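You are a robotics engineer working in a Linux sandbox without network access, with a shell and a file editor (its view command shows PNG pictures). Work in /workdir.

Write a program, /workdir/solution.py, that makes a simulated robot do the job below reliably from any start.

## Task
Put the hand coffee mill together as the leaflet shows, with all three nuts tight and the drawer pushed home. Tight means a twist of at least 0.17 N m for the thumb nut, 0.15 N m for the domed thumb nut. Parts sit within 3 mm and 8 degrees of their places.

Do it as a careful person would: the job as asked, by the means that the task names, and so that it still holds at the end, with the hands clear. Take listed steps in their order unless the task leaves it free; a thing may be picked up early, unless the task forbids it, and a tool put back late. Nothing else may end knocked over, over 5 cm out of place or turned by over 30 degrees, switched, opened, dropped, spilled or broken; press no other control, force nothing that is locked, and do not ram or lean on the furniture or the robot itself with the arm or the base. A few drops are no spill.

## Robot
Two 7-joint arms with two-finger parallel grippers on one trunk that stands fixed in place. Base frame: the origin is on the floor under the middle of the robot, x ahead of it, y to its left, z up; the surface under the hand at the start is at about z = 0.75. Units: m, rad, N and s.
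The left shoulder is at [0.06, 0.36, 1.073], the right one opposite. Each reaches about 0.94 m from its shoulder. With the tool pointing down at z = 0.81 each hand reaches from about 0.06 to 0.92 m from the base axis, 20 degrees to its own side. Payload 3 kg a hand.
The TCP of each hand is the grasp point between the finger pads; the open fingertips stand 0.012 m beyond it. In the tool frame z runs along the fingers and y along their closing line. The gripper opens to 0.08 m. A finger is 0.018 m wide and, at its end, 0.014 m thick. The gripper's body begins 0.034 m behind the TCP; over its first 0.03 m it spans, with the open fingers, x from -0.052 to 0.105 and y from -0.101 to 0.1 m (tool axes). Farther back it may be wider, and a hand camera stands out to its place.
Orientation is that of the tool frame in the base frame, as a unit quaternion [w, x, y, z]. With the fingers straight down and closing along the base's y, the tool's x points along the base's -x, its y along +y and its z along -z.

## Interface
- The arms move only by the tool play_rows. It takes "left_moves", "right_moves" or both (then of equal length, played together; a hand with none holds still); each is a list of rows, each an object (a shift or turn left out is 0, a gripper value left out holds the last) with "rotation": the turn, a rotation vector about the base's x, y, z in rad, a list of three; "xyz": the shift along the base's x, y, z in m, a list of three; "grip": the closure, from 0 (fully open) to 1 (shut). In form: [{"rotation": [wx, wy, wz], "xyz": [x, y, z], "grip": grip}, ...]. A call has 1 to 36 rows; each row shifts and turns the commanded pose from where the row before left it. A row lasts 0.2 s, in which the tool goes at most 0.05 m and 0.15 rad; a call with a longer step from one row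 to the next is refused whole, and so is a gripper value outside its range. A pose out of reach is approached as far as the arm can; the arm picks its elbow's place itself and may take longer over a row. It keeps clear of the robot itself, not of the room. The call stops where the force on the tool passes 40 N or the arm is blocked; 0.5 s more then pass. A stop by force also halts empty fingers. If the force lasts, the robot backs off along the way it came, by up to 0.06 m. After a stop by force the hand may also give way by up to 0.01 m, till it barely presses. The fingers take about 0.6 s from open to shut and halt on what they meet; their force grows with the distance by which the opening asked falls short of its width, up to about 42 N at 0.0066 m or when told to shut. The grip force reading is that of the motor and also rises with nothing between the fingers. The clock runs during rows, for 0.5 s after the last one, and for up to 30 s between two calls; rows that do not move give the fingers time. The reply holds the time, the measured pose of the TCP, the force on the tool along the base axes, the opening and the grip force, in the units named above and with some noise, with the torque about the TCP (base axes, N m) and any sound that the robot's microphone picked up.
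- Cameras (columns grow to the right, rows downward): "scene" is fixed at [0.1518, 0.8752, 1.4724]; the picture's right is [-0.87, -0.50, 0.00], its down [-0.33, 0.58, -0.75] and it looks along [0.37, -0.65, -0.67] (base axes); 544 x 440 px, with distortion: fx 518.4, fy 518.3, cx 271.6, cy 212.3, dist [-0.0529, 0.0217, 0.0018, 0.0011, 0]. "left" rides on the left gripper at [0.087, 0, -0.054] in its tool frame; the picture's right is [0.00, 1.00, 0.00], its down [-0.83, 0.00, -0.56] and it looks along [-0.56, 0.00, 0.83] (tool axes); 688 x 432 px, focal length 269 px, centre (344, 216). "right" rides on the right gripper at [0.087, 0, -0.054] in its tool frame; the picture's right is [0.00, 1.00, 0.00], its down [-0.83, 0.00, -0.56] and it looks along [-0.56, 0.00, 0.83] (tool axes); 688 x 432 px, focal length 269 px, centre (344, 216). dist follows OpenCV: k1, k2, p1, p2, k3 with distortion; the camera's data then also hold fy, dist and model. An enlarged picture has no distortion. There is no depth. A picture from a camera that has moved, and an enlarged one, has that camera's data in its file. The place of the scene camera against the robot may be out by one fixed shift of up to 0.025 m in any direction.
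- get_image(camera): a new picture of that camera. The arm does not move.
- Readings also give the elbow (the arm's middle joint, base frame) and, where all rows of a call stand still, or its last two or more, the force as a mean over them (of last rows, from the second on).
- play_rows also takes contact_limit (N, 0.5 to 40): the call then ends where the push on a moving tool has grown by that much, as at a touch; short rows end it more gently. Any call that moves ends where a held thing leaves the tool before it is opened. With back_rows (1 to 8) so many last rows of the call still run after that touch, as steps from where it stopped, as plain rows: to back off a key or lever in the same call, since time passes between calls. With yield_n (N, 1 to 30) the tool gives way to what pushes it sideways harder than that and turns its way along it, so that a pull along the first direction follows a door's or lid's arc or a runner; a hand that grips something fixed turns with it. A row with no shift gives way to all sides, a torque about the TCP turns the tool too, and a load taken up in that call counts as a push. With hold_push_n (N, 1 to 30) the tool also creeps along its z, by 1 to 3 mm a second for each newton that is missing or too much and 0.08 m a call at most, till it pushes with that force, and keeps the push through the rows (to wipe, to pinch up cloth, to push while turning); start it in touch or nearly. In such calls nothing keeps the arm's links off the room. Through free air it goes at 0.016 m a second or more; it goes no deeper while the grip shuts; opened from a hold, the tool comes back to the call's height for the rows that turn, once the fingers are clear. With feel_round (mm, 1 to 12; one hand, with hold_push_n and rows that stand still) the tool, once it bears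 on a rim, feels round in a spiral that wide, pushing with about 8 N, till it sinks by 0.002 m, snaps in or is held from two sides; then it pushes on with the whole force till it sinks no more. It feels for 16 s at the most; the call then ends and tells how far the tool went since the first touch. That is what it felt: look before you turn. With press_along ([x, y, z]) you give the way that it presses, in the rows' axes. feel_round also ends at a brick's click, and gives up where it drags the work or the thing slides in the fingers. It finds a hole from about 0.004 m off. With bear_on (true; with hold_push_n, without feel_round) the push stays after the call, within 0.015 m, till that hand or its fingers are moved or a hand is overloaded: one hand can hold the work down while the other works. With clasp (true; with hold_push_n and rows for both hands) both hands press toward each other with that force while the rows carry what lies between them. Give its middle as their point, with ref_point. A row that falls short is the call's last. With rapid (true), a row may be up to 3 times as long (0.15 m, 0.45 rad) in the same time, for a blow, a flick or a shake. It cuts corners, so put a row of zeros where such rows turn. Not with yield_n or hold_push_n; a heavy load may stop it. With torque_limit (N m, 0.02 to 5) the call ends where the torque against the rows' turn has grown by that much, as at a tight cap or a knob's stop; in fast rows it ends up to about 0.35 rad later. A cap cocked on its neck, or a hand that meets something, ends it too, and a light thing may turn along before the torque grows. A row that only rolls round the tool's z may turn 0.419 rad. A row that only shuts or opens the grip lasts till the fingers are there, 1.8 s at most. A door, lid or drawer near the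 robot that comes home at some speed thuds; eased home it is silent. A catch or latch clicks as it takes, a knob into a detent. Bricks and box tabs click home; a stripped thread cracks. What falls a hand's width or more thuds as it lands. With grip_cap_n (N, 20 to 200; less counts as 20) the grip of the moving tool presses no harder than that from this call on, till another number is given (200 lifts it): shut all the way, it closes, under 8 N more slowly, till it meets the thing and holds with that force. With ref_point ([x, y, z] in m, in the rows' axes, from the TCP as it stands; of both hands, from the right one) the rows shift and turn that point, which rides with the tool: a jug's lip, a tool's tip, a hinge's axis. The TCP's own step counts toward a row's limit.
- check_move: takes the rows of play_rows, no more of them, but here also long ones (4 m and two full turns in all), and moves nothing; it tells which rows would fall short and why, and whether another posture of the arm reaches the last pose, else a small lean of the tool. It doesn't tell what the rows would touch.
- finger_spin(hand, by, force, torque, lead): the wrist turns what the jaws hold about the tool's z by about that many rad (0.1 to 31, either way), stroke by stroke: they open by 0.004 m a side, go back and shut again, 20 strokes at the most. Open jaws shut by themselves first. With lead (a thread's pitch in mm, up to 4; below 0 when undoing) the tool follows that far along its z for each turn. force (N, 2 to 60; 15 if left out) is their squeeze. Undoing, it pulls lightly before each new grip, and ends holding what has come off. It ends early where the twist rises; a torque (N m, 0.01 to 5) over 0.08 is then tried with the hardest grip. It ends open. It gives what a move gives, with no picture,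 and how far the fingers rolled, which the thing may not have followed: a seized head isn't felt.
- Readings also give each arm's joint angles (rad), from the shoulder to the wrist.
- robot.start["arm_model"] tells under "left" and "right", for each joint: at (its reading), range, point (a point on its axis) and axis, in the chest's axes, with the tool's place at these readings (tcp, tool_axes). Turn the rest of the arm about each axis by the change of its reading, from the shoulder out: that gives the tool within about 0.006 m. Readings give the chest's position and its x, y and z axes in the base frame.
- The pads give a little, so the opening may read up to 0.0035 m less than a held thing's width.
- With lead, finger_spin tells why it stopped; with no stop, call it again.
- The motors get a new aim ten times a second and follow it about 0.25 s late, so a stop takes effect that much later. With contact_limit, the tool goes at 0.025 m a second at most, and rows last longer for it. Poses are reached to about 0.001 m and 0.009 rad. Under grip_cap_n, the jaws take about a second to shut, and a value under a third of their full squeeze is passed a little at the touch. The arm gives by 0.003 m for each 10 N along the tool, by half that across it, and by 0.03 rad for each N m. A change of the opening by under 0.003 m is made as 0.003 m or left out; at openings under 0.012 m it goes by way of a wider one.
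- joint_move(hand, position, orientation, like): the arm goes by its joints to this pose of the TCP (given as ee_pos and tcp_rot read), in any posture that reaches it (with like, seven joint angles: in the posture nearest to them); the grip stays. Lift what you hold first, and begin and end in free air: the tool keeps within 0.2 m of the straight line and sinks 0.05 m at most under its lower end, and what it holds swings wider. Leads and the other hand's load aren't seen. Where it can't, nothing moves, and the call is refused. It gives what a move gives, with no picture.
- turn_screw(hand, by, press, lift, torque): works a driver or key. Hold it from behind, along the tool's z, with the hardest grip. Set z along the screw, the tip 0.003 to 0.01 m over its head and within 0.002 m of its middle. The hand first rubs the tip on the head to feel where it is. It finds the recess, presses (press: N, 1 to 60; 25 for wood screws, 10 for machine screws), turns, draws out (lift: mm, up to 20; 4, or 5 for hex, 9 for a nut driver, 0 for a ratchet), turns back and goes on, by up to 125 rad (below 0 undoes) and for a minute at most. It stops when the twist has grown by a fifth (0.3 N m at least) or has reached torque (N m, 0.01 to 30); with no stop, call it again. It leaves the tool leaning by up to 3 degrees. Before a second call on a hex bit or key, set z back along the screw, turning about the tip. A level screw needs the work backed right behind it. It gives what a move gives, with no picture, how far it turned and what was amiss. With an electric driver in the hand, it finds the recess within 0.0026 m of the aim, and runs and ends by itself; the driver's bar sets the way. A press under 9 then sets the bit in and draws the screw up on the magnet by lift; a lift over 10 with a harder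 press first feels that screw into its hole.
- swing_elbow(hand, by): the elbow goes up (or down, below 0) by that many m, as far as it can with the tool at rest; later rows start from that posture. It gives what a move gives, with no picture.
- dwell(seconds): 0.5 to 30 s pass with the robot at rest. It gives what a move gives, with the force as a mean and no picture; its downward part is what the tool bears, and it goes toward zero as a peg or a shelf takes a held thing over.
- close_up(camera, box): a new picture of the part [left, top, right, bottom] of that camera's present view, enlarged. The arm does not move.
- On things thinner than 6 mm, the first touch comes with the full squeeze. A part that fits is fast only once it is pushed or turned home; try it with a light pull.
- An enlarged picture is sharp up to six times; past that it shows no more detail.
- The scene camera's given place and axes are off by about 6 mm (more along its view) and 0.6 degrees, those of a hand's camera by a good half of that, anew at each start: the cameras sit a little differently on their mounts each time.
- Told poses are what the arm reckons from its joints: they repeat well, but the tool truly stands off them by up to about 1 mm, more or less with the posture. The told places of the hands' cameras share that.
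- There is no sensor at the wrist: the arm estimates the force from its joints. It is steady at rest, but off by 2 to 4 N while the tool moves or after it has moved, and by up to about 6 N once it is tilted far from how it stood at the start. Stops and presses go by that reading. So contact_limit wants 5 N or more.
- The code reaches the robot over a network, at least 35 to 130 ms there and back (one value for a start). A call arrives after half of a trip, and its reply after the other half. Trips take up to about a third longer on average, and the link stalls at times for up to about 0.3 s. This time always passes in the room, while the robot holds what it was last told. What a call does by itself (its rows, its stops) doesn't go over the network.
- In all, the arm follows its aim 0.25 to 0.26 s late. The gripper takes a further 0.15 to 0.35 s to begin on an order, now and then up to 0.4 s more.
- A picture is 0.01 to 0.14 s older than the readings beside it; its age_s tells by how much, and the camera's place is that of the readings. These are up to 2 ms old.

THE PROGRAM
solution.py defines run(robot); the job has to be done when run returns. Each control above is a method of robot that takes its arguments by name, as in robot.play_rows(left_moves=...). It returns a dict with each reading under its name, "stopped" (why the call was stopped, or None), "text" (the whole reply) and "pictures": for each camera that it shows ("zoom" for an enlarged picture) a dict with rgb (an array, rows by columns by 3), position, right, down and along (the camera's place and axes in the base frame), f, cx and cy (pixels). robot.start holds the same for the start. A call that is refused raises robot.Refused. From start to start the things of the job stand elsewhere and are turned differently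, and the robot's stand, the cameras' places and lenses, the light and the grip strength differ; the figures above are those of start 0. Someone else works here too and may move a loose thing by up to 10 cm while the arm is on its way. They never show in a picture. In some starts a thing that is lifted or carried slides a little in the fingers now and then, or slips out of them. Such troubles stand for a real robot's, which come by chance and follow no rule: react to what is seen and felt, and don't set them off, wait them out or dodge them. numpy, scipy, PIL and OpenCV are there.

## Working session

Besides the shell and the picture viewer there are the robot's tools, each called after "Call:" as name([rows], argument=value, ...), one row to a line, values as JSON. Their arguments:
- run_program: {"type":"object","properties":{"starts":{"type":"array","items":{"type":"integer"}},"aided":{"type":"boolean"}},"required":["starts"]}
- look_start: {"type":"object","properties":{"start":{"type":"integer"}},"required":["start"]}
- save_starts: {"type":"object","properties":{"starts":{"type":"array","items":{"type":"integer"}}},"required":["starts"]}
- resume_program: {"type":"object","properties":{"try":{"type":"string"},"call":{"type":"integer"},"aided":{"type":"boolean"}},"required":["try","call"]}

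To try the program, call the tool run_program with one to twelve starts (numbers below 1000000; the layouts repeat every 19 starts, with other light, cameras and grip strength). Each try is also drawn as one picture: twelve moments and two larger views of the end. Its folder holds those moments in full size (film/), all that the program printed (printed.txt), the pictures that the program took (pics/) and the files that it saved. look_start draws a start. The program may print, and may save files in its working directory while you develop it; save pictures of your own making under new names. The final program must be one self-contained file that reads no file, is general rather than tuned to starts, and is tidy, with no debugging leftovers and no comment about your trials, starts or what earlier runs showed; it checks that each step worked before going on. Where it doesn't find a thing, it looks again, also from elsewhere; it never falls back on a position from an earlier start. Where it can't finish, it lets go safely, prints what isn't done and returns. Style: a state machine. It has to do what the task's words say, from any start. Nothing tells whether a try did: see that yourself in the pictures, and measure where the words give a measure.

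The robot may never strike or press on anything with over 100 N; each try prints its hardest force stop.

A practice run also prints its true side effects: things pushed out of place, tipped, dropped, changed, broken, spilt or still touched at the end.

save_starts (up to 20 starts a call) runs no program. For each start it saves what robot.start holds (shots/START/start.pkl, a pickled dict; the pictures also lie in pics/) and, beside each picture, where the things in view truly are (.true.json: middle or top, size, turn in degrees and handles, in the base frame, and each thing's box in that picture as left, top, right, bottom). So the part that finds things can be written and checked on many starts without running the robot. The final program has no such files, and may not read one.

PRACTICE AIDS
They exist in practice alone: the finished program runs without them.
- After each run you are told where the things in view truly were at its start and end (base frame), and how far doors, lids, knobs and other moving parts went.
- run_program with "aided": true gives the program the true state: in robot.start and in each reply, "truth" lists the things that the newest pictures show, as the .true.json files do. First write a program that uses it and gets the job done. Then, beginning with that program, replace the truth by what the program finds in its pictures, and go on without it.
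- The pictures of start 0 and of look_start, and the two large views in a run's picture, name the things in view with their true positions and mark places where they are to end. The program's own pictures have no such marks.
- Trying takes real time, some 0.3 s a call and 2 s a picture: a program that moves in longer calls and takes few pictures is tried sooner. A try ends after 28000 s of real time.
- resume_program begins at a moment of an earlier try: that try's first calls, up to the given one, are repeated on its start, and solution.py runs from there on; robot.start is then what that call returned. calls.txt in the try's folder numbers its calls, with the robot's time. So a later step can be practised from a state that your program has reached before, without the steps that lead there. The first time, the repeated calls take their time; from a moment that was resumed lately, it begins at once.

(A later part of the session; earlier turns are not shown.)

```bash
cd /workdir && cat dev/a_geom.py dev/d_arm.py
```

```text
import math
from collections import Counter, namedtuple
from contextlib import suppress
from dataclasses import dataclass, replace
from enum import Enum, auto
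from functools import cached_property
from itertools import islice, product

import cv2
import numpy as np
from scipy.spatial import ConvexHull, cKDTree
from scipy.spatial.transform import Rotation

MM = 1e-3
X, Y, Z = np.eye(3)
TABLE = 0.75


class Setback(Exception):
    """A step did not go as planned."""


# --------------------------------------------------------------------------- poses

def turn(vector):
    return cv2.Rodrigues(np.asarray(vector, float))[0]


def turn_between(start, end):
    """The rotation vector, in the outer axes, that takes one orientation to another."""
    return Rotation.from_matrix(end[:3, :3] @ start[:3, :3].T).as_rotvec()


def pose(position=(0, 0, 0), rotation=None, yaw=0.0):
    result = np.eye(4)
    result[:3, :3] = turn(Z * yaw) if rotation is None else rotation
    result[:3, 3] = position
    return result


def inverse(frame):
    return pose(-frame[:3, :3].T @ frame[:3, 3], frame[:3, :3].T)


def carry(frame, points):
    return np.asarray(points) @ frame[:3, :3].T + frame[:3, 3]


def nudged(frame, step):
    """The frame shifted by step[:3] and turned about its origin by step[3:], in the outer axes."""
    return pose(frame[:3, 3] + step[:3], turn(step[3:]) @ frame[:3, :3])


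def shifted(frame, shift):
    return pose(frame[:3, 3] + shift, frame[:3, :3])


def pivoted(frame, point, vector):
    """The frame turned about a point."""
    return pose(point, turn(vector)) @ shifted(frame, -point)


def apart(one, other):
    return np.linalg.norm(one[:3, 3] - other[:3, 3])


def yaw_of(frame):
    return math.atan2(frame[1, 0], frame[0, 0])


def tilt_of(frame):
    return math.acos(np.clip(frame[2, 2], -1, 1))


def wrap(angle, period=2 * math.pi):
    return (angle + period / 2) % period - period / 2


def level(angle):
    return np.array([math.cos(angle), math.sin(angle), 0])


def unit(vector):
    return vector / np.maximum(np.linalg.norm(vector, axis=-1, keepdims=True), 1e-12)


# --------------------------------------------------------------------------- shapes

class Shape:
    """A rigid thing made of turned and box-shaped solids, with the edges that a camera sees of it.

    Measures are given in mm and kept in m.
    """

    def __init__(self, spacing=1.0):
        self.spacing = spacing * MM
        self.points, self.tangents = np.zeros((0, 3)), np.zeros((0, 3))
        self.lathes, self.boxes = [], []

    def _add(self, points, tangents):
        self.points = np.vstack([self.points, points])
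        self.tangents = np.vstack([self.tangents, np.broadcast_to(tangents, points.shape)])
        return self

    def _shares(self, length, least=2):
        count = max(least, int(length / self.spacing))
        return (np.arange(count) + 0.5) / count

    def _ring(self, radius, height):
        angle = 2 * math.pi * self._shares(2 * math.pi * radius, 12)
        out = np.stack([np.cos(angle), np.sin(angle), 0 * angle], 1)
        return out * radius + Z * height, np.cross(Z, out)

    def line(self, *corners):
        for a, b in zip(np.array(corners[:-1]) * MM, np.array(corners[1:]) * MM):
            self._add(a + np.outer(self._shares(np.linalg.norm(b - a)), b - a), unit(b - a))
        return self

    def circle(self, radius, at):
        points, tangents = self._ring(radius * MM, 0)
        return self._add(points + np.array(at) * MM, tangents)

    def box(self, xs, ys, zs, edges=True):
        self.boxes.append(np.sort([xs, ys, zs]).T * MM)
        if edges:
            for z in zs:
                self.line(*[(xs[i], ys[j], z) for i, j in ((0, 0), (0, 1), (1, 1), (1, 0), (0, 0))])
            for x in xs:
                for y in ys:
                    self.line((x, y, zs[0]), (x, y, zs[1]))
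        return self

    def lathe(self, profile, at=(0, 0, 0), rotation=None, soft=()):
        """A turned solid from its (radius, height) corners; the soft ones show only in outline."""
        frame = pose(np.array(at) * MM, rotation)
        profile = np.array(profile) * MM
        self.lathes.append((frame, profile, soft))
        for i, (radius, height) in enumerate(profile):
            closes = i == len(profile) - 1 and np.allclose(profile[0], profile[-1])
            if radius > 0 and i not in soft and not closes:
                points, tangents = self._ring(radius, height)
                self._add(carry(frame, points), tangents @ frame[:3, :3].T)
        return self

    def _outlines(self, eye):
        """Where the sight lines from the eye graze the turned solids."""
        for frame, profile, soft in self.lathes:
            e = carry(inverse(frame), eye)
            far, bearing = max(math.hypot(e[0], e[1]), 1e-9), math.atan2(e[1], e[0])
            rise, flare = np.diff(profile[:, 1]), np.diff(profile[:, 0])
            for (r, z), dr, dz in zip(profile, flare, rise):
                cosine = (r + dr / dz * (e[2] - z)) / far if abs(dz) > 0.4 * MM else 2
                for angle in (bearing + s * math.acos(cosine) for s in (-1, 1) if abs(cosine) < 1):
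                    along = level(angle) * dr + Z * dz
                    points = level(angle) * r + Z * z + np.outer(self._shares(math.hypot(dr, dz), 1), along)
                    yield carry(frame, points), np.tile(frame[:3, :3] @ unit(along), (len(points), 1))
            for i in soft:
                points, tangents = self._ring(*profile[i])
                out, sight = np.cross(tangents, Z), e - points
                before, after = (((out * rise[k] - Z * flare[k]) * sight).sum(1) for k in (i - 1, i))
                grazed = before * after < 0
                yield carry(frame, points[grazed]), tangents[grazed] @ frame[:3, :3].T

    @cached_property
    def cloud(self):
        """Points all over the surface, for keeping clear of it."""
        gap, patches = 3 * max(self.spacing, 1.6 * MM), []
        for low, high in self.boxes:
            ticks = [np.linspace(a, b, 2 + int((b - a) / gap)) for a, b in zip(low, high)]
            grid = np.stack(np.meshgrid(*ticks), -1).reshape(-1, 3)
            patches.append(grid[((grid == low) | (grid == high)).any(1)])
        for frame, profile, _ in self.lathes:
            for a, b in zip(profile[:-1], profile[1:]):
                for radius, height in np.linspace(a, b, 2 + int(np.linalg.norm(b - a) / gap))[1:]:
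                    angle = np.linspace(0, 2 * math.pi, 6 + int(2 * math.pi * radius / gap), endpoint=False)
                    ring = np.stack([radius * np.cos(angle), radius * np.sin(angle), height + 0 * angle], 1)
                    patches.append(carry(frame, ring))
        return np.vstack(patches)

    @cached_property
    def bounds(self):
        return np.array([self.cloud.min(0), self.cloud.max(0)])

    def hides(self, points, eye):
        """Which of the points this shape hides from the eye."""
        middle, radius = self.bounds.mean(0), np.linalg.norm(np.ptp(self.bounds, axis=0)) / 2
        hidden = np.linalg.norm(np.cross(unit(eye - points), middle - eye), axis=1) < radius
        if hidden.any():
            hidden[hidden] = self._blocks(points[hidden], eye)
        return hidden

    def _blocks(self, points, eye):
        skin = 0.6 * MM
        ways = unit(eye - points)
        reach = np.linalg.norm(eye - points, axis=1)
        hidden = np.zeros(len(points), bool)
        with np.errstate(divide="ignore", invalid="ignore"):
            for low, high in self.boxes:
                a, b = (low + 0.05 * MM - points) / ways, (high - 0.05 * MM - points) / ways
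                enter, leave = np.minimum(a, b).max(1), np.maximum(a, b).min(1)
                hidden |= (leave > np.maximum(enter, skin)) & (enter < reach)
            for frame, profile, _ in self.lathes:
                o, d = carry(inverse(frame), points), ways @ frame[:3, :3]
                oo, od, dd = ((u[:, :2] * v[:, :2]).sum(1) for u, v in ((o, o), (o, d), (d, d)))
                for (r0, z0), (r1, z1) in zip(profile[:-1], profile[1:]):
                    if abs(z1 - z0) < 1e-6:
                        t = (z0 - o[:, 2]) / d[:, 2]
                        r = np.sqrt(oo + 2 * t * od + t * t * dd)
                        hidden |= (t > skin) & (t < reach) & ((r - r0) * (r - r1) < 0)
                        continue
                    slope = (r1 - r0) / (z1 - z0)
                    r, dr = r0 + slope * (o[:, 2] - z0), slope * d[:, 2]
                    a, b, c = dd - dr * dr, od - r * dr, oo - r * r
                    root = np.sqrt(b * b - a * c)
                    for t in ((-b - root) / a, (-b + root) / a):
                        z = o[:, 2] + t * d[:, 2]
                        hidden |= (t > skin) & (t < reach) & ((z - z0) * (z - z1) < 0)
        return hidden

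    def edges(self, eye):
        """The edge points that are seen from the eye, with their directions."""
        found = [(self.points, self.tangents), *self._outlines(eye)]
        points, tangents = (np.vstack(column) for column in zip(*found))
        seen = ~self.hides(points, eye)
        return points[seen], tangents[seen]


# --------------------------------------------------------------------------- the arms

DOWN = np.diag([-1.0, 1.0, -1.0])
CAMERA = pose((0.0866, 0, -0.0539), turn(-Y * 0.5975) @ turn(Z * math.pi / 2))
SPAN = 0.08                 # the widest opening
TOUCH = 8                   # the push, in N, at which a guarded move stops

# The hand as boxes (lowest corner, highest corner) in the tool's axes, and the wrist behind it as a rod.
BODY = np.array([[(-22, -101, -60), (22, 101, -34)], [(-32, -104, -125), (32, 104, -60)],
                 [(-52, -25, -90), (-22, 25, -45)]]) * MM
CAMERA_BOXES = np.array([[(70, -16, -72), (106, 16, -35)], [(22, -8, -100), (70, 8, -62)]]) * MM
HULL = np.vstack([BODY, CAMERA_BOXES])
HULL_CORNERS = np.vstack([list(product(*box.T)) for box in HULL])
FINGER = np.array([[(-9.3, 0, -6.6), (9.3, 14.5, 12)], [(-10.5, 7, -16), (10.5, 21, -6.6)],
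                   [(-10.8, 12, -34), (10.8, 28, -16)]]) * MM
WRIST = (-0.15 * Z, -0.23 * Z, 0.052)


class Dropped(Setback):
    """What the hand held has left it."""


class Refused(Setback):
    """The robot would not take a call."""


class Blocked(Setback):
    """An arm was stopped on its way."""


def stance(position, heading, lean=0.0):
    """A tool pose with a level closing line. With heading 0 the camera is on the robot's side of the hand;
    a lean above 0 raises the camera."""
    return pose(position, turn(Z * heading) @ turn(Y * lean) @ DOWN)


def heading_of(tool):
    return math.atan2(-tool[0, 1], tool[1, 1])


def tip_drop(lean):
    """How far the lowest corner of a finger lies under the TCP."""
    return (12 * math.cos(lean) + 8 * abs(math.sin(lean))) * MM


def finger_boxes(opening):
    finger = FINGER + Y * opening / 2
    return np.vstack([finger, np.sort(finger * (1, -1, 1), axis=1)])


def boxes_shape(boxes):
    shape = Shape(3.0)
    for box in boxes:
        shape.box(*box.T / MM, edges=False)
    return shape


def gap_to_boxes(points, boxes, enough=0.03):
    """The least distance from any of the points to any of the boxes, up to enough; below 0 inside one."""
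    points = points[((points > boxes[:, 0].min(0) - enough) & (points < boxes[:, 1].max(0) + enough)).all(1)]
    for low, high in boxes:
        out = np.maximum(low - points, points - high)
        inmost = np.maximum(np.maximum(out[:, 0], out[:, 1]), out[:, 2])
        near = inmost < enough
        gaps = np.linalg.norm(np.maximum(out[near], 0), axis=1) + np.minimum(inmost[near], 0)
        enough = gaps.min(initial=enough)
    return enough


def gap_to_rod(points, a, b, radius):
    share = np.clip((points - a) @ (b - a) / ((b - a) @ (b - a)), 0, 1)
    return np.linalg.norm(points - a - np.outer(share, b - a), axis=1).min(initial=1.0) - radius


def room(tool, opening, cloud, finger_weight=3):
    """How near the hand comes to the table and to a cloud; a gap at the fingers counts for more."""
    cloud = cloud[cloud[:, 2] > min(tool[2, 3], carry(tool, HULL_CORNERS)[:, 2].min()) - 0.045]
    cloud = carry(inverse(tool), cloud[((cloud - carry(tool, -0.1 * Z)) ** 2).sum(1) < 0.22 ** 2])
    return min(finger_weight * gap_to_boxes(cloud, finger_boxes(opening)), gap_to_boxes(cloud, HULL),
               gap_to_rod(cloud, *WRIST), carry(tool, HULL_CORNERS)[:, 2].min() - TABLE)


def between(start, end, swing=None, stride=0.04):
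    """Poses along a straight way, the last of them its end; swing is the change of heading."""
    if swing is None:
        swing = wrap(heading_of(end) - heading_of(start))
    shift, rest = end[:3, 3] - start[:3, 3], turn_between(start, turn(-Z * swing) @ end[:3, :3])
    count = math.ceil(max(np.linalg.norm(shift) / stride, (abs(swing) + np.linalg.norm(rest)) / 0.135, 1))
    return [pose(start[:3, 3] + s * shift, turn(Z * s * swing) @ turn(s * rest) @ start[:3, :3])
            for s in np.arange(1, count + 1) / count]


class Arm:
    """One arm: its readings, its joints' geometry, its camera, and the calls that move it."""

    def __init__(self, robot, side):
        self.robot, self.side = robot, side
        self.reading = robot.start
        model = robot.start["arm_model"][side]
        chest = pose(robot.start["chest position"], np.array(robot.start["chest axes"]).T)
        self.rest, self.limits = np.array(model["at"]), np.array(model["range"])
        self.pivots, self.axes = carry(chest, model["point"]), unit(np.array(model["axis"]) @ chest[:3, :3].T)
        self.handed = np.sign(self.axes[0, 2])      # the two arms are mirror images
        self.tool_at_rest = self.tool
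        self.parking = stance((0.35, 0.55 if side == "left" else -0.45, 1.15), 0)
        self.mount = np.eye(4)          # the camera's true pose in the axes of its told pose
        self.calibrated = False
        self.white = self.view(robot.start["pictures"][side]).white

    # ---- readings

    def read(self, name):
        return np.array(self.reading[f"{self.side}_{name}"])

    @property
    def tool(self):
        w, x, y, z = self.read("tcp_rot")
        return pose(self.read("ee_pos"), Rotation.from_quat([x, y, z, w]).as_matrix())

    @property
    def joints(self):
        return self.read("joint angles")

    @property
    def opening(self):
        return float(self.read("opening"))

    # ---- geometry

    def links(self, joints):
        """The tool's pose, and each joint's place and axis, at these angles."""
        rotation, shift, pivots, axes = np.eye(3), np.zeros(3), [], []
        for pivot, axis, angle in zip(self.pivots, self.axes, joints - self.rest):
            pivots.append(rotation @ pivot + shift)
            axes.append(rotation @ axis)
            rotation = rotation @ turn(axis * angle)
            shift = pivots[-1] - rotation @ pivot
        return pose(shift, rotation) @ self.tool_at_rest, np.array(pivots), np.array(axes)

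    def bearing(self, position):
        x, y, _ = position - self.pivots[0]
        return math.atan2(y, x)

    def stretch(self, tool):
        """From the shoulder to the wrist, at a tool pose."""
        return carry(tool, -0.207 * Z) - self.pivots[0]

    def within_reach(self, tool, *reached):
        """A tool pose, drawn toward the shoulder if it stretches the arm both far and more than some others do."""
        out, most = self.stretch(tool), max([0.79, *(np.linalg.norm(self.stretch(one)) for one in reached)])
        return shifted(tool, -unit(out) * max(np.linalg.norm(out) - most, 0))

    def course(self, goal, swing, righted=False):
        """Poses that lead to a goal with this change of heading; if righted, the hand points straight down between."""
        if not righted:
            return between(self.tool, goal, swing, 0.03)
        first, last = (self.within_reach(stance(tool[:3, 3], heading_of(tool))) for tool in (self.tool, goal))
        legs = (self.tool, first, 0), (first, last, swing), (last, goal, 0)
        return [tool for leg in legs for tool in between(*leg, 0.03)]

    def slack(self, joints):
        """How far the joints are from their limits, and the elbow from being straight."""
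        return min((joints - self.limits[:, 0]).min(), (self.limits[:, 1] - joints).min(), joints[3] - 0.5)

    def droop(self, joints):
        """By what angle the elbow has swung from its highest place round the line from shoulder to wrist."""
        shoulder, elbow, wrist = self.links(joints)[1][[0, 3, 4]]
        return math.acos(np.clip(unit(np.cross(wrist - shoulder, Z)) @ unit(np.cross(wrist - shoulder, elbow - shoulder)), -1, 1))

    def _approach(self, target, joints, upright=0.0):
        """The joint angles one least step nearer to a tool pose, and how far off the tool was before it."""
        tool, pivots, axes = self.links(joints)
        error = np.r_[target[:3, 3] - tool[:3, 3], 0.3 * turn_between(tool, target)]
        jacobian = np.vstack([np.cross(axes, tool[:3, 3] - pivots).T, 0.3 * axes.T])
        wish = -upright * joints * (np.arange(7) == 2)
        step = wish + jacobian.T @ np.linalg.solve(jacobian @ jacobian.T + 1e-5 * np.eye(6), error - jacobian @ wish)
        return joints + step / max(1, np.abs(step).max() / 0.5), np.linalg.norm(error)

    def solve(self, target):
        """Joint angles for a tool pose, elbow up and well inside the limits; None if there are none."""
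        out = self.stretch(target)
        if np.linalg.norm(out) > 0.81:
            return None
        bearing, middle = math.atan2(out[1], out[0]), self.limits[6].mean()
        joints = np.array([self.handed * bearing, 0.2, 0, 2.0, 0, 1.0, self.handed * (bearing - heading_of(target))])
        for count in range(16):
            joints, error = self._approach(target, joints, 0.5)
            if count > 2 and error < 0.5 * MM:
                joints[6] = middle + wrap(joints[6] - middle)
                return joints if self.slack(joints) > 0.2 and abs(joints[2]) < 0.7 and abs(joints[4]) < 1.7 else None
        return None

    def track(self, poses):
        """The joint angles that the arm will take along these poses; None if it cannot follow them freely."""
        joints = self.joints
        track = [joints]
        least = min(0.06, self.slack(joints) - 0.02)
        for target in poses:
            for _ in range(7):
                joints, error = self._approach(target, joints)
                if error < 2 * MM:
                    break
            if error > 2 * MM or self.slack(joints) < least:
                return None
            track.append(joints)
        return track

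    def forearm(self, joints):
        """The forearm as rods (one end, other end, radius); it meets the wrist from one side."""
        _, pivots, axes = self.links(joints)
        wrist, back, side = pivots[4], -self.handed * axes[4], self.handed * axes[5]
        return [(wrist, wrist + 0.08 * side, 0.052), (wrist + 0.085 * side, wrist + 0.06 * side + 0.2 * back, 0.042),
                (wrist + 0.23 * back, pivots[3], 0.066)]

    def forearm_room(self, joints, cloud):
        cloud = cloud[cloud[:, 2] > TABLE + 0.04][::3]
        return min(min(gap_to_rod(cloud, a, b, radius), min(a[2], b[2]) - radius - TABLE - 0.04)
                   for a, b, radius in self.forearm(joints))

    def cloud(self, tool, joints, opening):
        """Points over the hand, the wrist and the forearm."""
        ball = unit(np.array([way for way in product((-2, -1, 0, 1, 2), repeat=3) if max(np.abs(way)) == 2]))
        rods = [(carry(tool, WRIST[0]), carry(tool, WRIST[1]), WRIST[2]), *self.forearm(joints)]
        balls = [centre + radius * ball for a, b, radius in rods for centre in np.linspace(a, b, 5)]
        return np.vstack([carry(tool, boxes_shape([*finger_boxes(opening), *HULL]).cloud), *balls])

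    # ---- calls

    def call(self, name, **arguments):
        try:
            reply = getattr(self.robot, name)(**arguments)
        except self.robot.Refused as refusal:
            raise Refused(f"{name} was refused: {refusal}")
        if f"{self.side}_ee_pos" in reply:
            self.reading = reply
        if "left the tool" in (reply.get("stopped") or ""):
            raise Dropped("the part slipped out of the fingers")
        return reply

    def play(self, rows, guard=None):
        """Plays rows. With a guard (N) a touch ends them quietly; otherwise any stop is a setback."""
        options = {"contact_limit": guard} if guard else {}
        for first in range(0, len(rows), 36):
            stopped = self.call("play_rows", **{f"{self.side}_moves": rows[first:first + 36]}, **options)["stopped"]
            if stopped and guard:
                return
            if stopped:
                raise Blocked(f"the {self.side} arm was stopped: {stopped}")

    def follow(self, poses, opening=None, guard=None):
        poses = [self.tool, *poses]
        rows = [{"xyz": (b[:3, 3] - a[:3, 3]).tolist(), "rotation": turn_between(a, b).tolist()}
                for a, b in zip(poses[:-1], poses[1:])]
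        if opening is not None:
            rows = rows or [{}]
            rows[len(rows) // 3].update(self.grip_row(opening))
        self.play(rows, guard)

    def go(self, target):
        self.follow(between(self.tool, target, stride=0.02))

    def shift(self, shift):
        self.go(shifted(self.tool, shift))

    def settle(self, target):
        """Goes to a pose nearby and takes up what the arm falls short of it."""
        for _ in range(3):
            if apart(self.tool, target) > 0.25 * MM or np.linalg.norm(turn_between(self.tool, target)) > 0.005:
                self.go(target)

    def feel(self, target, guard=TOUCH):
        """Goes slowly to a pose, or till it touches something; returns how far it fell short."""
        way = unit(target[:3, 3] - self.tool[:3, 3])
        self.follow(between(self.tool, target, stride=5 * MM), guard=guard)
        return (target[:3, 3] - self.tool[:3, 3]) @ way

    def wriggle(self, target, way):
        """Presses along a way and feels round till the load sinks in; returns how far it then is from a pose."""
        self.call("play_rows", **{f"{self.side}_moves": [{}, {}]}, hold_push_n=TOUCH, feel_round=3, press_along=way.tolist())
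        return (target[:3, 3] - self.tool[:3, 3]) @ way

    def swing_to(self, target):
        joints = self.solve(target)
        if joints is None:
            raise Refused("the pose is out of reach")
        x, y, z, w = Rotation.from_matrix(target[:3, :3]).as_quat().tolist()
        self.call("joint_move", hand=self.side, position=target[:3, 3].tolist(), orientation=[w, x, y, z],
                  like=joints.tolist())

    def raise_elbow(self):
        if self.droop(self.joints) > 0.35:
            self.call("swing_elbow", hand=self.side, by=0.3)

    def stroke_rows(self, sweep, width, opening):
        """Rows that grip a knurled head as hard as the fingers can, turn it clockwise, let go and turn back."""
        count = math.ceil(sweep / 0.38)
        there, back = ([{"rotation": [0, 0, way * sweep / count]}] * count for way in (-1, 1))
        return [self.grip_row(width - 7 * MM), *there, self.grip_row(opening), *back]

    def withstands(self, torque):
        """Whether the knurled head between the fingers takes this twist without turning on."""
        reply = self.call("finger_spin", hand=self.side, by=0.7, force=60, torque=torque, lead=PITCH / MM)
        if reply["stopped"] and "torque asked" not in reply["stopped"]:
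            raise Setback(f"the stroke was stopped: {reply['stopped']}")
        return bool(reply["stopped"]) and abs(reply["fingers rolled"]) < 0.3

    @staticmethod
    def grip_row(opening):
        return {"grip": float(np.clip(1 - opening / SPAN, 0, 1))}

    def grip(self, opening):
        self.play([self.grip_row(opening)])

    def look(self, points=None):
        """A picture of the hand's camera, enlarged round the points if there are any."""
        if points is None:
            picture = self.call("get_image", camera=self.side)["pictures"][self.side]
        else:
            lens = self.robot.start["pictures"][self.side]
            size = np.array(lens["rgb"].shape[1::-1])
            seen = carry(inverse(self.tool @ CAMERA @ self.mount), points)
            pixels = [lens["cx"], lens["cy"]] + lens["f"] * seen[:, :2] / np.maximum(seen[:, 2:], 0.01)
            pixels = np.clip(pixels, 0, size)
            half = size / 2 * np.clip((np.ptp(pixels, axis=0) / size).max(), 1 / 6, 0.99)
            middle = np.clip((pixels.min(0) + pixels.max(0)) / 2, half, size - half)
            box = [int(round(edge)) for edge in (*(middle - half), *(middle + half))]
            picture = self.call("close_up", camera=self.side, box=box)["pictures"]["zoom"]
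        return self.view(picture)

    def view(self, picture):
        view = View(picture, self.mount)
        view.screens = [(boxes_shape([*finger_boxes(self.opening), BODY[0]]), self.tool)]
        return view
```

```bash
cd /workdir && cat dev/f_plan.py
```

```text
# --------------------------------------------------------------------------- planning

LEANS = (0, 0.3, -0.3, 0.55, -0.5, 0.8)
HOVER = 45 * MM             # how far over a grasp the hand stops to look
RUN_UP = 12 * MM            # how far before the drawer's knob it begins its push
OUTLOOK = 90 * MM           # how far over that place it has both the drawer and the case in view
RISE, CLEAR = 20 * MM, 30 * MM      # how far it rises with a part that it has taken, and from one that it has let go
SKIM = 1.2 * MM             # how near the fingertips go to what a part lies on
LEAST_ROOM, AMPLE_ROOM = 3 * MM, 15 * MM
TO_TAKE, TO_LET_GO = 13 * MM, 9 * MM        # how much wider than a part the fingers open
SCREW_OPENING = 33 * MM
DRAWER_LANE = np.array([[(-48, -234, 5), (48, -64, 60)]]) * MM
FAIR_SWEEP, LEAST_SWEEP = 0.85, 0.3         # of one stroke on a nut, rad
# How the case may wander on the table while the nuts are tightened.
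DRIFTS = [np.r_[6 * MM * shift, 0.07 * side * Z] for shift, side in ((X, 1), (-Y, 1), (Y, -1), (-X, -1))]
STAND_OFF = 0.1             # from how far the second hand comes in to stop the crank
KNOB_ROOM = 0.5             # and how far round the mill from the crank's knob it has to do so, rad

# A hand's hold on a part: the tool's pose in the part's axes, and the width between the fingers.
Hold = namedtuple("Hold", "arm part grip width")
# A part's way from a hold to a goal, which is its entry on the mill or else a place on the table.
Move = namedtuple("Move", "hold goal fitting")


def lowest(shape, frame):
    return (shape.cloud @ frame[2, :3]).min() + frame[2, 3]


def grasps(part, frame, fitting):
    """The grips on a part that lies at a frame, as (cost, grip, width), the cheapest first."""
    found, floor = [], lowest(part.shape, frame) + SKIM
    for number, pinch in enumerate(part.pinches):
        if fitting and not pinch.fits:
            continue
        if pinch.closings is not None:
            closings = [frame[:3, :3] @ closing for closing in pinch.closings]
        elif abs(frame[2, 2]) > 0.95:
            closings = [frame[:3, :3] @ level(2 * math.pi * k / ROUND) for k in range(ROUND)]
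        else:
            closings = [side * unit(np.cross(frame[:3, 2], Z)) for side in (-1, 1)]
        x, y, z = carry(frame, np.array(pinch.centre) * MM)
        for closing, lean, deeper in product(closings, LEANS, (0, 4)):
            tip = z - (pinch.depth + deeper) * MM
            if abs(closing[2]) < 0.3 and not (deeper and (tip < floor - 2 * MM or frame[2, 2] > 0.95)):
                tool = stance((x, y, max(tip, floor) + tip_drop(lean)), math.atan2(-closing[0], closing[1]), lean)
                found.append(((12 * abs(lean) + 0.5 * number) * MM, inverse(frame) @ tool, pinch.width * MM))
    return sorted(found, key=lambda entry: entry[0])


def straddles(part, frame, tool, width):
    """Whether the open hand can come down over a part and close on nothing but the place meant."""
    cloud = carry(inverse(tool) @ frame, part.shape.cloud)
    return (gap_to_boxes(cloud, finger_boxes(width + 1.5 * MM), MM) > 0
            and gap_to_boxes(cloud, HULL, 4 * MM) > 2.5 * MM
            and all(gap_to_boxes(cloud - tool[2, :3] * rise, finger_boxes(min(width + TO_TAKE, SPAN)), MM) > 0.3 * MM
                    for rise in (0, 10 * MM, 25 * MM)))


def toppled(shape, rotation, axis):
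    """How a shape that is let go in this orientation comes to lie, rolling about a level axis; None if in doubt."""
    angles = np.radians(np.arange(-120, 121, 2))
    ups = np.array([rotation.T @ turn(-axis * angle) @ Z for angle in angles])
    heights = -((shape.cloud - shape.cloud.mean(0)) @ ups.T).min(0)
    ends = []
    for i in (len(angles) // 2 - 2, len(angles) // 2 + 2):
        while 0 < i < len(angles) - 1 and min(heights[i - 1], heights[i + 1]) < heights[i]:
            i += 1 if heights[i + 1] < heights[i - 1] else -1
        ends.append(angles[i])
    return turn(axis * ends[0]) @ rotation if abs(ends[0] - ends[1]) < 0.05 else None


def covered(points, cloud, margin):
    """Which points lie beside a cloud, seen from above, and not much higher than it."""
    near = cKDTree(cloud[:, :2]).query(points[:, :2], distance_upper_bound=margin)[0] < margin
    return near & (points[:, 2] < cloud[:, 2].max() + 0.06)


def longest_run(flags):
    """The start and the length of the longest run of true flags round a circle."""
    best = (0, 0)
    for start in range(len(flags)):
        length = next((k for k in range(len(flags)) if not flags[(start + k) % len(flags)]), len(flags))
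        best = max(best, (length, start))
    return best[::-1]


class Bench:
    """What is known of the table top, and the ways that the arms can take over it."""

    def __init__(self, left, right):
        self.left, self.right = self.arms = left, right
        self.parts = mill_parts()
        self.case, self.spindle, self.ring, self.hopper, *self.nuts, self.collar, self.crank, self.dome, self.drawer = \
            self.parts
        self.bottles = []
        self.fixed = np.zeros((0, 3))       # everything on the table that is no part of the mill
        self.cruise = 0                     # the least height of a way, raised when a hand has met something unseen
        self.kept_side = math.nan           # the side of the mill that the crank's knob has to leave free
        self.caution = 1                    # scales the margins, lowered when they leave no way

    def other(self, arm):
        return self.right if arm is self.left else self.left

    def bulk(self, part, frame):
        """A cloud over a part. Under the mounted crank it reaches down, as no hand can get past it to go there."""
        cloud = carry(frame, part.shape.cloud)
        drops = (0.04, 0.08) if part is self.crank and frame[2, 3] > TABLE + 0.14 else ()
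        return np.vstack([cloud, *(cloud[::3] - Z * drop for drop in drops)])

    def cloud(self, *without):
        there = (part for part in self.parts if part.frame is not None and part not in without)
        return np.vstack([self.fixed, *(self.bulk(part, part.frame) for part in there)])

    def seen(self):
        return [part for part in self.parts + self.bottles if part.known]

    def loose(self):
        return [part for part in self.parts if part.known and not part.mounted and part is not self.case]

    def raise_skyline(self, points):
        """Takes those points of a relief for fixed things that lie on no known part."""
        for part in self.seen():
            points = points[~covered(points, part.cloud, 20 * MM)]
        bottles = (carry(bottle.frame, bottle.shape.cloud * (1.2, 1.2, 1.03)) for bottle in self.bottles)
        self.fixed = np.vstack([skyline(points), *bottles])

    def note(self, part, frame):
        """Takes note of where a part lies; what was taken for a fixed thing there is that part."""
        if part is self.case:
            self.place_case(frame)
        part.frame, part.known = frame, True
        self.fixed = self.fixed[~covered(self.fixed, part.cloud, 12 * MM)]

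    def place_case(self, frame):
        for part in self.parts:
            if part.mounted:
                part.frame = frame @ inverse(self.case.frame) @ part.frame
        self.case.frame = frame

    def entries(self, part):
        """The poses, all alike, in which a part can enter the mill."""
        first, count = self.case.frame @ part.entry, part.symmetry
        if part is self.crank:
            first, count = pose(first[:3, 3], yaw=yaw_of(self.spindle.frame)), 4
        return [first @ pose(yaw=2 * math.pi * k / count) for k in range(count)]

    def nearest_entry(self, part):
        return min(self.entries(part), key=lambda entry: np.linalg.norm(turn_between(part.frame, entry)))

    def way(self, part):
        return self.case.frame[:3, :3] @ part.way

    def home(self, part):
        """The pose of a part that has been screwed or pushed on from its entry."""
        return shifted(self.case.frame @ part.entry, -self.way(part) * part.rest_of_way * MM)

    def on_way(self, part, frame):
        """The upright pose on a part's way into the mill that is nearest to a frame."""
        place, way = inverse(self.case.frame) @ frame, np.array(part.way)
        position = part.entry[:3, 3] + way * ((place - part.entry)[:3, 3] @ way)
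        return self.case.frame @ pose(position, yaw=yaw_of(place))

    def admit(self, part):
        """Counts a part as mounted if it was seen at its entry or on its way home from there, and tells whether so."""
        place = inverse(self.case.frame) @ part.frame
        off, way = place[:3, 3] - part.entry[:3, 3], np.array(part.way)
        beside, short = (9 * MM, 50 * MM) if part is self.drawer else (3 * MM, part.slack + 1 * MM)
        part.mounted = bool(part.known and np.linalg.norm(np.cross(off, way)) < beside and tilt_of(place) < 0.2
                            and -(part.rest_of_way + 3) * MM < off @ way < short)
        if part.mounted:
            part.done = not part.rest_of_way
            part.frame = shifted(self.on_way(part, part.frame), -self.way(part) * (off @ way if part.done else 0))
        return part.mounted

    # ---- taking and placing

    def ease(self, arm, tools, opening, cloud):
        """A score for the room and the reach of an arm along these tool poses; None if it lacks either."""
        gap = room(tools[0], opening, cloud)
        if gap < self.caution * LEAST_ROOM or np.linalg.norm((tools[0] - self.other(arm).parking)[:2, 3]) < 0.27:
            return None
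        slack = 0.6
        for tool in tools:
            joints = arm.solve(tool)
            if joints is None or arm.forearm_room(joints, cloud) < self.caution * AMPLE_ROOM:
                return None
            slack = min(slack, arm.slack(joints))
        lane = (tool for a, b in zip(tools, tools[1:]) for tool in between(a, b, stride=0.016))
        if any(room(tool, opening, cloud) < self.caution * LEAST_ROOM for tool in lane):
            return None
        return min(gap, AMPLE_ROOM) + 10 * MM * slack

    def taking(self, hold, frame, cloud):
        tool = frame @ hold.grip
        tried = any(apart(tool, other) < 5 * MM and np.allclose(tool, other, atol=0.2) for other in hold.part.spoilt)
        if tried or not straddles(hold.part, frame, tool, hold.width):
            return None
        return self.ease(hold.arm, [tool, shifted(tool, Z * HOVER)], min(hold.width + TO_TAKE, SPAN), cloud)

    def landing(self, hold, cloud, scores):
        """The best entry for a held part, with its score; scores keeps what was worked out before."""
        back, best = self.way(hold.part) * hold.part.gates[0] * MM, (None, None)
        for entry in self.entries(hold.part):
            if hold.part is self.crank and abs(wrap(yaw_of(entry) - self.kept_side)) < KNOB_ROOM + 0.1:
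                continue
            tool = entry @ hold.grip
            key = (hold.arm.side, *np.round(tool[:3] * [30, 30, 30, 1000]).astype(int).flat)
            if key not in scores:
                tools = [shifted(tool, way) for way in (0 * Z, Z * CLEAR, back + Z * CLEAR, back)]
                scores[key] = self.ease(hold.arm, tools, hold.width + TO_LET_GO, cloud)
            if scores[key] is not None and (best[0] is None or scores[key] > best[0]):
                best = scores[key], entry
        return best

    def direct(self, arm, part, frame, scores, any_will_do=False):
        """The best move that takes a part from a frame straight onto the mill, if there is one."""
        cloud, best = self.cloud(part), (-math.inf, None)
        for cost, grip, width in grasps(part, frame, True):
            if 2 * (AMPLE_ROOM + 6 * MM) - cost <= best[0] or (any_will_do and best[1]):
                break
            hold = Hold(arm, part, grip, width)
            there, entry = self.landing(hold, cloud, scores)
            here = None if there is None else self.taking(hold, frame, cloud)
            if here is not None:
                swing = abs(wrap(heading_of(entry @ grip) - heading_of(frame @ grip)))
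                best = max(best, (here + there - cost - 0.3 * MM * swing, Move(hold, entry, True)), key=lambda e: e[0])
        return best[1]

    def free_spots(self, near, cloud):
        """A few places on the table, well apart, with much room about them and not far from a point."""
        grid = np.array(list(product(np.arange(0.38, 0.72, 0.02), np.arange(-0.1, 0.66, 0.02))))
        gaps = cKDTree(cloud[:, :2]).query(grid)[0]
        spots = []
        for i in np.argsort(0.12 * np.linalg.norm(grid - near[:2], axis=1) - np.minimum(gaps, 0.16)):
            if len(spots) < 4 and all(np.linalg.norm(grid[i] - spot) > 0.09 for spot in spots):
                spots.append(grid[i])
        return spots

    @staticmethod
    def lay_down(hold):
        """The lean at which a held part is best put on the table, and how it then comes to lie at heading 0."""
        shape, up, best = hold.part.shape, hold.grip[2, :3], (math.inf, None, None)
        for lean in (math.atan2(up[0], -up[2]), *np.arange(-0.45, 0.96, 0.07)):
            tool = stance((0, 0, 0), 0, lean)
            frame = tool @ inverse(hold.grip)
            floor = lowest(shape, frame)
            clear = carry(tool, HULL_CORNERS)[:, 2].min() - floor > 4 * MM and -tip_drop(lean) - floor > -1.5 * MM
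            lying = toppled(shape, frame[:3, :3], Y) if clear and abs(lean) < 1.1 else None
            if lying is not None:
                tilt = math.acos(np.clip(abs(lying[2, 2]) if hold.part.reversible else lying[2, 2], -1, 1))
                fall = np.linalg.norm(turn_between(frame, lying))
                best = min(best, (tilt + 0.4 * fall + 3 * max(fall - 0.7, 0), lean, lying), key=lambda entry: entry[0])
        return best

    def set_downs(self, hold, spots, cloud, heading):
        """Places on the table for a held part, as (its pose when let go, its pose at rest)."""
        _, lean, lying = self.lay_down(hold)
        shape = hold.part.shape
        for spot, swing in product(spots if lean is not None else (), sorted(np.arange(-6, 6) * math.pi / 6, key=abs)):
            poses = []
            for frame in (stance((0, 0, 0), 0, lean) @ inverse(hold.grip), pose(rotation=lying)):
                frame = pose(yaw=heading + swing) @ frame
                poses.append(shifted(frame, [*spot - hold.part.middle(frame)[:2], TABLE - lowest(shape, frame)]))
            tool = poses[0] @ hold.grip
            if (gap_to_boxes(carry(inverse(poses[0]), cloud), shape.bounds[None]) > AMPLE_ROOM
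                    and self.ease(hold.arm, [tool, shifted(tool, Z * HOVER)], hold.width + TO_LET_GO, cloud)):
                yield poses

    def staged(self, arm, part, frame, scores):
        """A move that puts a part on the table more upright, or else where it can be taken straight to the mill."""
        cloud, options = self.cloud(part), []
        for cost, grip, width in grasps(part, frame, False):
            hold = Hold(arm, part, grip, width)
            ease = self.taking(hold, frame, cloud)
            if ease is not None:
                options.append((cost - ease + 0.05 * self.lay_down(hold)[0], hold))
        spots = self.free_spots(part.middle(frame), cloud)
        for _, hold in sorted(options, key=lambda entry: entry[0])[:6]:
            for goal, lying in islice(self.set_downs(hold, spots, cloud, heading_of(frame @ hold.grip)), 16):
                if (tilt_of(lying) < tilt_of(frame) - 0.5
                        or any(self.direct(other, part, lying, scores, True) for other in self.arms)):
                    return Move(hold, goal, False)
        return None

    def aside(self, part, *spared):
        """A move that takes a loose part to a free place, away from the spared clouds too."""
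        cloud = self.cloud(part)
        spots = self.free_spots(part.middle(), np.vstack([self.cloud(), *spared]))
        for arm, (_, grip, width) in product(self.arms, grasps(part, part.frame, False)):
            hold = Hold(arm, part, grip, width)
            if self.taking(hold, part.frame, cloud):
                for goal, _ in self.set_downs(hold, spots, np.vstack([cloud, *spared]), heading_of(part.frame @ grip)):
                    return Move(hold, goal, False)
        return None

    def built(self, part):
        """A cloud over the fixed things and over the mill as it will stand when a part's turn comes."""
        frame, earlier = self.case.frame, self.parts[1:self.parts.index(part)]
        near = self.fixed[np.linalg.norm(self.fixed - frame[:3, 3], axis=1) < 0.7]
        places = [(one, frame @ one.entry) for one in earlier]
        if part is self.dome:
            places += [(self.crank, frame @ self.crank.entry @ pose(yaw=k * math.pi / 4)) for k in range(1, 8)]
        return np.vstack([near, self.case.cloud, *(self.bulk(*place) for place in places)])

    def barred(self, part, stage):
        """Whether the mill, built up to a stage, keeps both hands from a part where it lies."""
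        def free(cloud):
            return any(self.taking(Hold(arm, part, grip, width), part.frame, cloud) for arm in self.arms
                       for _, grip, width in grasps(part, part.frame, False))

        return apart(part.frame, self.case.frame) < 0.3 and not free(self.built(stage)) and free(self.fixed)

    def moves(self, part):
        """Moves that bring a part nearer to its place, the better kinds first; None for a kind that has none."""
        loose, scores = [other for other in self.loose() if other is not part], {}
        if part in (self.spindle, self.hopper):
            yield from (self.aside(other) for other in loose if self.barred(other, other))
        for kind, arm in product((self.direct, self.staged), self.arms):
            yield kind(arm, part, part.frame, scores)
        for other in sorted(loose, key=lambda other: np.linalg.norm(other.middle() - part.middle())):
            if min(np.linalg.norm(other.middle() - one.middle()) for one in (part, self.case)) < 0.2:
                yield self.aside(other)

    # ---- screwing and pushing

    @staticmethod
    def screw_tool(part, position, heading):
        pinch = part.pinches[0]
        return stance(position + Z * ((pinch.centre[2] - pinch.depth) * MM + tip_drop(0)), heading)

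    def window(self, part, cloud, need=6 * MM):
        """The heading at which a stroke on a nut begins, and how far it can go from there."""
        home, step, flags, need = self.home(part)[:3, 3], 2 * math.pi / 42, [], self.caution * need
        for k in range(42):
            tool = self.screw_tool(part, home, -k * step)
            joints = self.left.solve(tool) if room(tool, SCREW_OPENING, cloud) > need else None
            flags.append(joints is not None and self.left.forearm_room(joints, cloud) > 0.7 * need)
        start, length = longest_run(flags)
        sweep = min((length - 1) * step, 1.8)
        return -(start + (length - 1) / 2) * step + sweep / 2, sweep

    def brakes(self, cloud, least=FAIR_SWEEP):
        """Poses in which the right hand's shut fingers stand in the way of the crank's knob, each with its side
        of the mill and the domed nut's window beside that hand."""
        centre = carry(self.case.frame, Z * 0.168)
        towards = self.right.bearing(centre) + math.pi
        for aside, lean in product((0, 0.3, -0.3, 0.6, -0.6, 0.9, -0.9, 1.2), (-1.0, -1.2, -0.8)):
            side = towards + aside
            tool = stance(centre + 0.085 * level(side) + Z * tip_drop(lean), side + math.pi, lean)
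            if self.ease(self.right, [tool, tool @ pose(-Z * STAND_OFF)], 0, cloud):
                other = self.right.cloud(tool, self.right.solve(tool), 0)
                other = other[other[:, 2] > centre[2] + 0.02]
                start, sweep = self.window(self.dome, np.vstack([cloud, other]), 22 * MM)
                if sweep > least:
                    yield tool, side, start, sweep

    def pusher(self, cloud):
        """An arm, and the pose in which its shut fingers touch the knob of the drawer when that is home."""
        knob = self.home(self.drawer) @ pose(DRAWER_KNOB)
        back = self.way(self.drawer) * (self.drawer.rest_of_way * MM + RUN_UP)
        for arm, lean in product((self.left, self.right), (-0.45, 0.85)):
            tool = stance((0, 0, 0), -math.copysign(math.pi / 2, lean), lean)
            tool = knob @ shifted(tool, -carry(tool, (math.copysign(9.3, lean) * MM, 0, 12 * MM)))
            if self.ease(arm, [tool, shifted(tool, back), shifted(tool, back + Z * OUTLOOK)], 0, cloud):
                return arm, tool
        return None

    # ---- the case's place

    def can_land(self, part):
        """Whether some hold on the upright part would bring it onto the mill when its turn comes."""
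        cloud, upright, scores = self.built(part), pose(Z * TABLE), {}
        return any(self.landing(Hold(arm, part, grip, width), cloud, scores)[0] for arm in self.arms
                   for _, grip, width in grasps(part, upright, True) if straddles(part, upright, upright @ grip, width))

    def workable(self, frame, *leaving):
        """Whether every later step has room and is within reach with the case at this frame, once some parts are
        leaving its way."""
        if gap_to_boxes(carry(inverse(frame), self.fixed), DRAWER_LANE) < 4 * MM:
            return False
        before, self.case.frame = self.case.frame, frame
        answer = (all(self.window(nut, self.built(nut))[1] > FAIR_SWEEP for nut in self.nuts)
                  and self.pusher(self.built(self.drawer)) and any(self.brakes(self.built(self.crank)))
                  and all(self.can_land(part) for part in (self.drawer, self.ring, self.hopper))
                  and not any(self.barred(part, self.spindle) for part in self.loose() if part not in leaving))
        self.case.frame = before
        return bool(answer)

    def roomy(self, frame, margin, *leaving):
        """Whether the case's place stays workable however the case may wander, with this margin."""
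        return all(self.workable(nudged(frame, margin * drift), *leaving) for drift in (np.zeros(6), *DRIFTS))

    def shunts(self):
        """Places to which the bare case can go without passing over a fixed thing, each with the loose parts that
        lie in its way; the least troublesome first."""
        start, loose = self.case.frame, self.loose()
        outline = self.case.shape.cloud[self.case.shape.cloud[:, 2] == 0]
        outline = outline[np.abs(outline).max(1) > 0.07][::2]
        clouds = [self.fixed, *(part.cloud for part in loose)]
        owners = np.repeat(np.arange(len(clouds) + 1), [*map(len, clouds), 1])
        tree, found = cKDTree(np.vstack(clouds)[:, :2]), []
        for x, y, swing in product(*start[:2, 3, None] + np.arange(-0.3, 0.31, 0.03), np.radians(range(-180, 180, 15))):
            if x > 0.38 and 0 < y < 0.5:
                goal = pose((x, y, TABLE), yaw=yaw_of(start) + swing)
                cost = apart(start, goal) + 0.06 * abs(swing)
                swept = np.vstack([carry(frame, outline) for frame in between(start, goal, swing, 0.015)])[:, :2]
                met = {*owners[tree.query(swept, distance_upper_bound=8 * MM)[1]],
                       *owners[tree.query(swept[-len(outline):], distance_upper_bound=22 * MM)[1]]}
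                if 0 not in met:
                    in_way = [part for i, part in enumerate(loose) if i + 1 in met]
                    found.append((cost + 0.15 * len(in_way), goal, in_way))
        return [entry[1:] for entry in sorted(found, key=lambda entry: entry[0])]

    def relocation(self):
        """The next move that serves to bring the bare case to a workable place."""
        case, cloud = self.case, self.cloud(self.case)
        holds = [Hold(self.left, case, grip, width) for _, grip, width in grasps(case, case.frame, False)]
        holds = list(islice((hold for hold in holds if self.taking(hold, case.frame, cloud)), 8))
        for goal, in_way in self.shunts():
            if not self.roomy(goal, 1.3, *in_way):
                continue
            for hold in holds:
                tool = goal @ hold.grip
                if self.ease(self.left, [tool, shifted(tool, Z * HOVER)], hold.width + TO_LET_GO, cloud):
                    lane = (carry(frame, case.shape.cloud) for frame in between(case.frame, goal))
                    move = self.aside(in_way[0], *lane) if in_way else Move(hold, goal, False)
                    if move:
                        return move
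                    break
        return None

    # ---- ways through the air

    def viewpoints(self, arm, target, radius, heading, leans):
        """Tool poses near a heading whose camera has the ball of this radius round a target in plain sight."""
        cloud = self.cloud()
        around = cloud[np.linalg.norm(cloud - target, axis=1) > radius + 0.02]
        for aside, lean in product(sorted(np.arange(-8, 8) * math.pi / 8, key=abs), leans):
            for distance in 1.2 * radius + np.array([0.15, 0.21, 0.28]):
                tool = stance((0, 0, 0), heading + aside, lean)
                tool = shifted(tool, target - carry(tool @ CAMERA, Z * distance))
                if (gap_to_rod(around, target, (tool @ CAMERA)[:3, 3], 4 * MM) > 0
                        and room(tool, SPAN, cloud, 1) > 22 * MM and self.ease(arm, [tool], SPAN, cloud)):
                    yield tool
                    break

    def path(self, arm, course, opening, cloud, hold):
        """A course, raised so that it leads a hand over everything; a load is kept low."""
        def clear(tool):
            if room(tool, opening, cloud, 1) < (AMPLE_ROOM if hold else 22 * MM):
                return False
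            if hold is None:
                return tool[2, 3] > TABLE + 0.035
            frame, shape = tool @ inverse(hold.grip), hold.part.shape
            return (lowest(shape, frame) > TABLE + 12 * MM
                    and gap_to_boxes(carry(inverse(frame), cloud), shape.bounds[None]) > 12 * MM)

        start, *_, goal = poses = [arm.tool, *course]
        heights = [max(min(start[2, 3], goal[2, 3]) if hold else tool[2, 3], self.cruise) for tool in poses]
        for i, tool in enumerate(poses):
            while heights[i] < TABLE + 0.5 and not clear(shifted(tool, Z * (heights[i] - tool[2, 3]))):
                heights[i] += 0.008
        heights = np.array([max(heights[max(i - 1, 0):i + 2]) for i in range(len(poses))])
        heights[[0, -1]] = np.maximum(heights[[0, -1]], (start[2, 3], goal[2, 3]))
        heights = np.minimum(np.maximum.accumulate(heights), np.maximum.accumulate(heights[::-1])[::-1])
        raised = [arm.within_reach(shifted(tool, Z * (z - tool[2, 3])), start, goal) for tool, z in zip(poses, heights)]
        way = [start]
        for tool in (*raised, goal):
            if not np.allclose(tool, way[-1], atol=1e-5):
                way += between(way[-1], tool, stride=0.045 if len(way) > 1 else 0.02)
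        return way[1:]

    def round_hopper(self, arm, goal):
        """A tool pose beside the mill, if the straight way to a goal leads over the hopper's open bowl."""
        centre, (start, end) = self.case.frame[:3, 3] * (1, 1, 0), (tool[:3, 3] * (1, 1, 0) for tool in (arm.tool, goal))
        if gap_to_rod(centre[None], start, end, 0.06) > 0:
            return []
        out = unit(end - centre)
        side = unit(np.cross(Z, out) * (np.cross(Z, out) @ (start - centre)))
        beside = pose(centre + 0.12 * side + 0.03 * out + Z * (goal[2, 3] + HOVER), goal[:3, :3])
        return [beside] if self.ease(arm, [beside], SCREW_OPENING, self.cloud(*self.nuts)) else []

    def route(self, arm, goal, opening, cloud, hold):
        """A path that the arm can follow in a good posture, turning either way round; None if there is none."""
        short = wrap(heading_of(goal) - heading_of(arm.tool))
        for righted, swing in product((False, True), (short, short - math.copysign(2 * math.pi, short))):
            course = arm.course(goal, swing, righted)
            if arm.track(course):
                way = self.path(arm, course, opening, cloud, hold)
                track = arm.track(way)
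                if (track and arm.droop(track[-1]) < 0.7 and abs(track[-1][2]) < 1.1
                        and all(arm.forearm_room(joints, cloud) > 0 for joints in track[::2])):
                    return way
        return None
```

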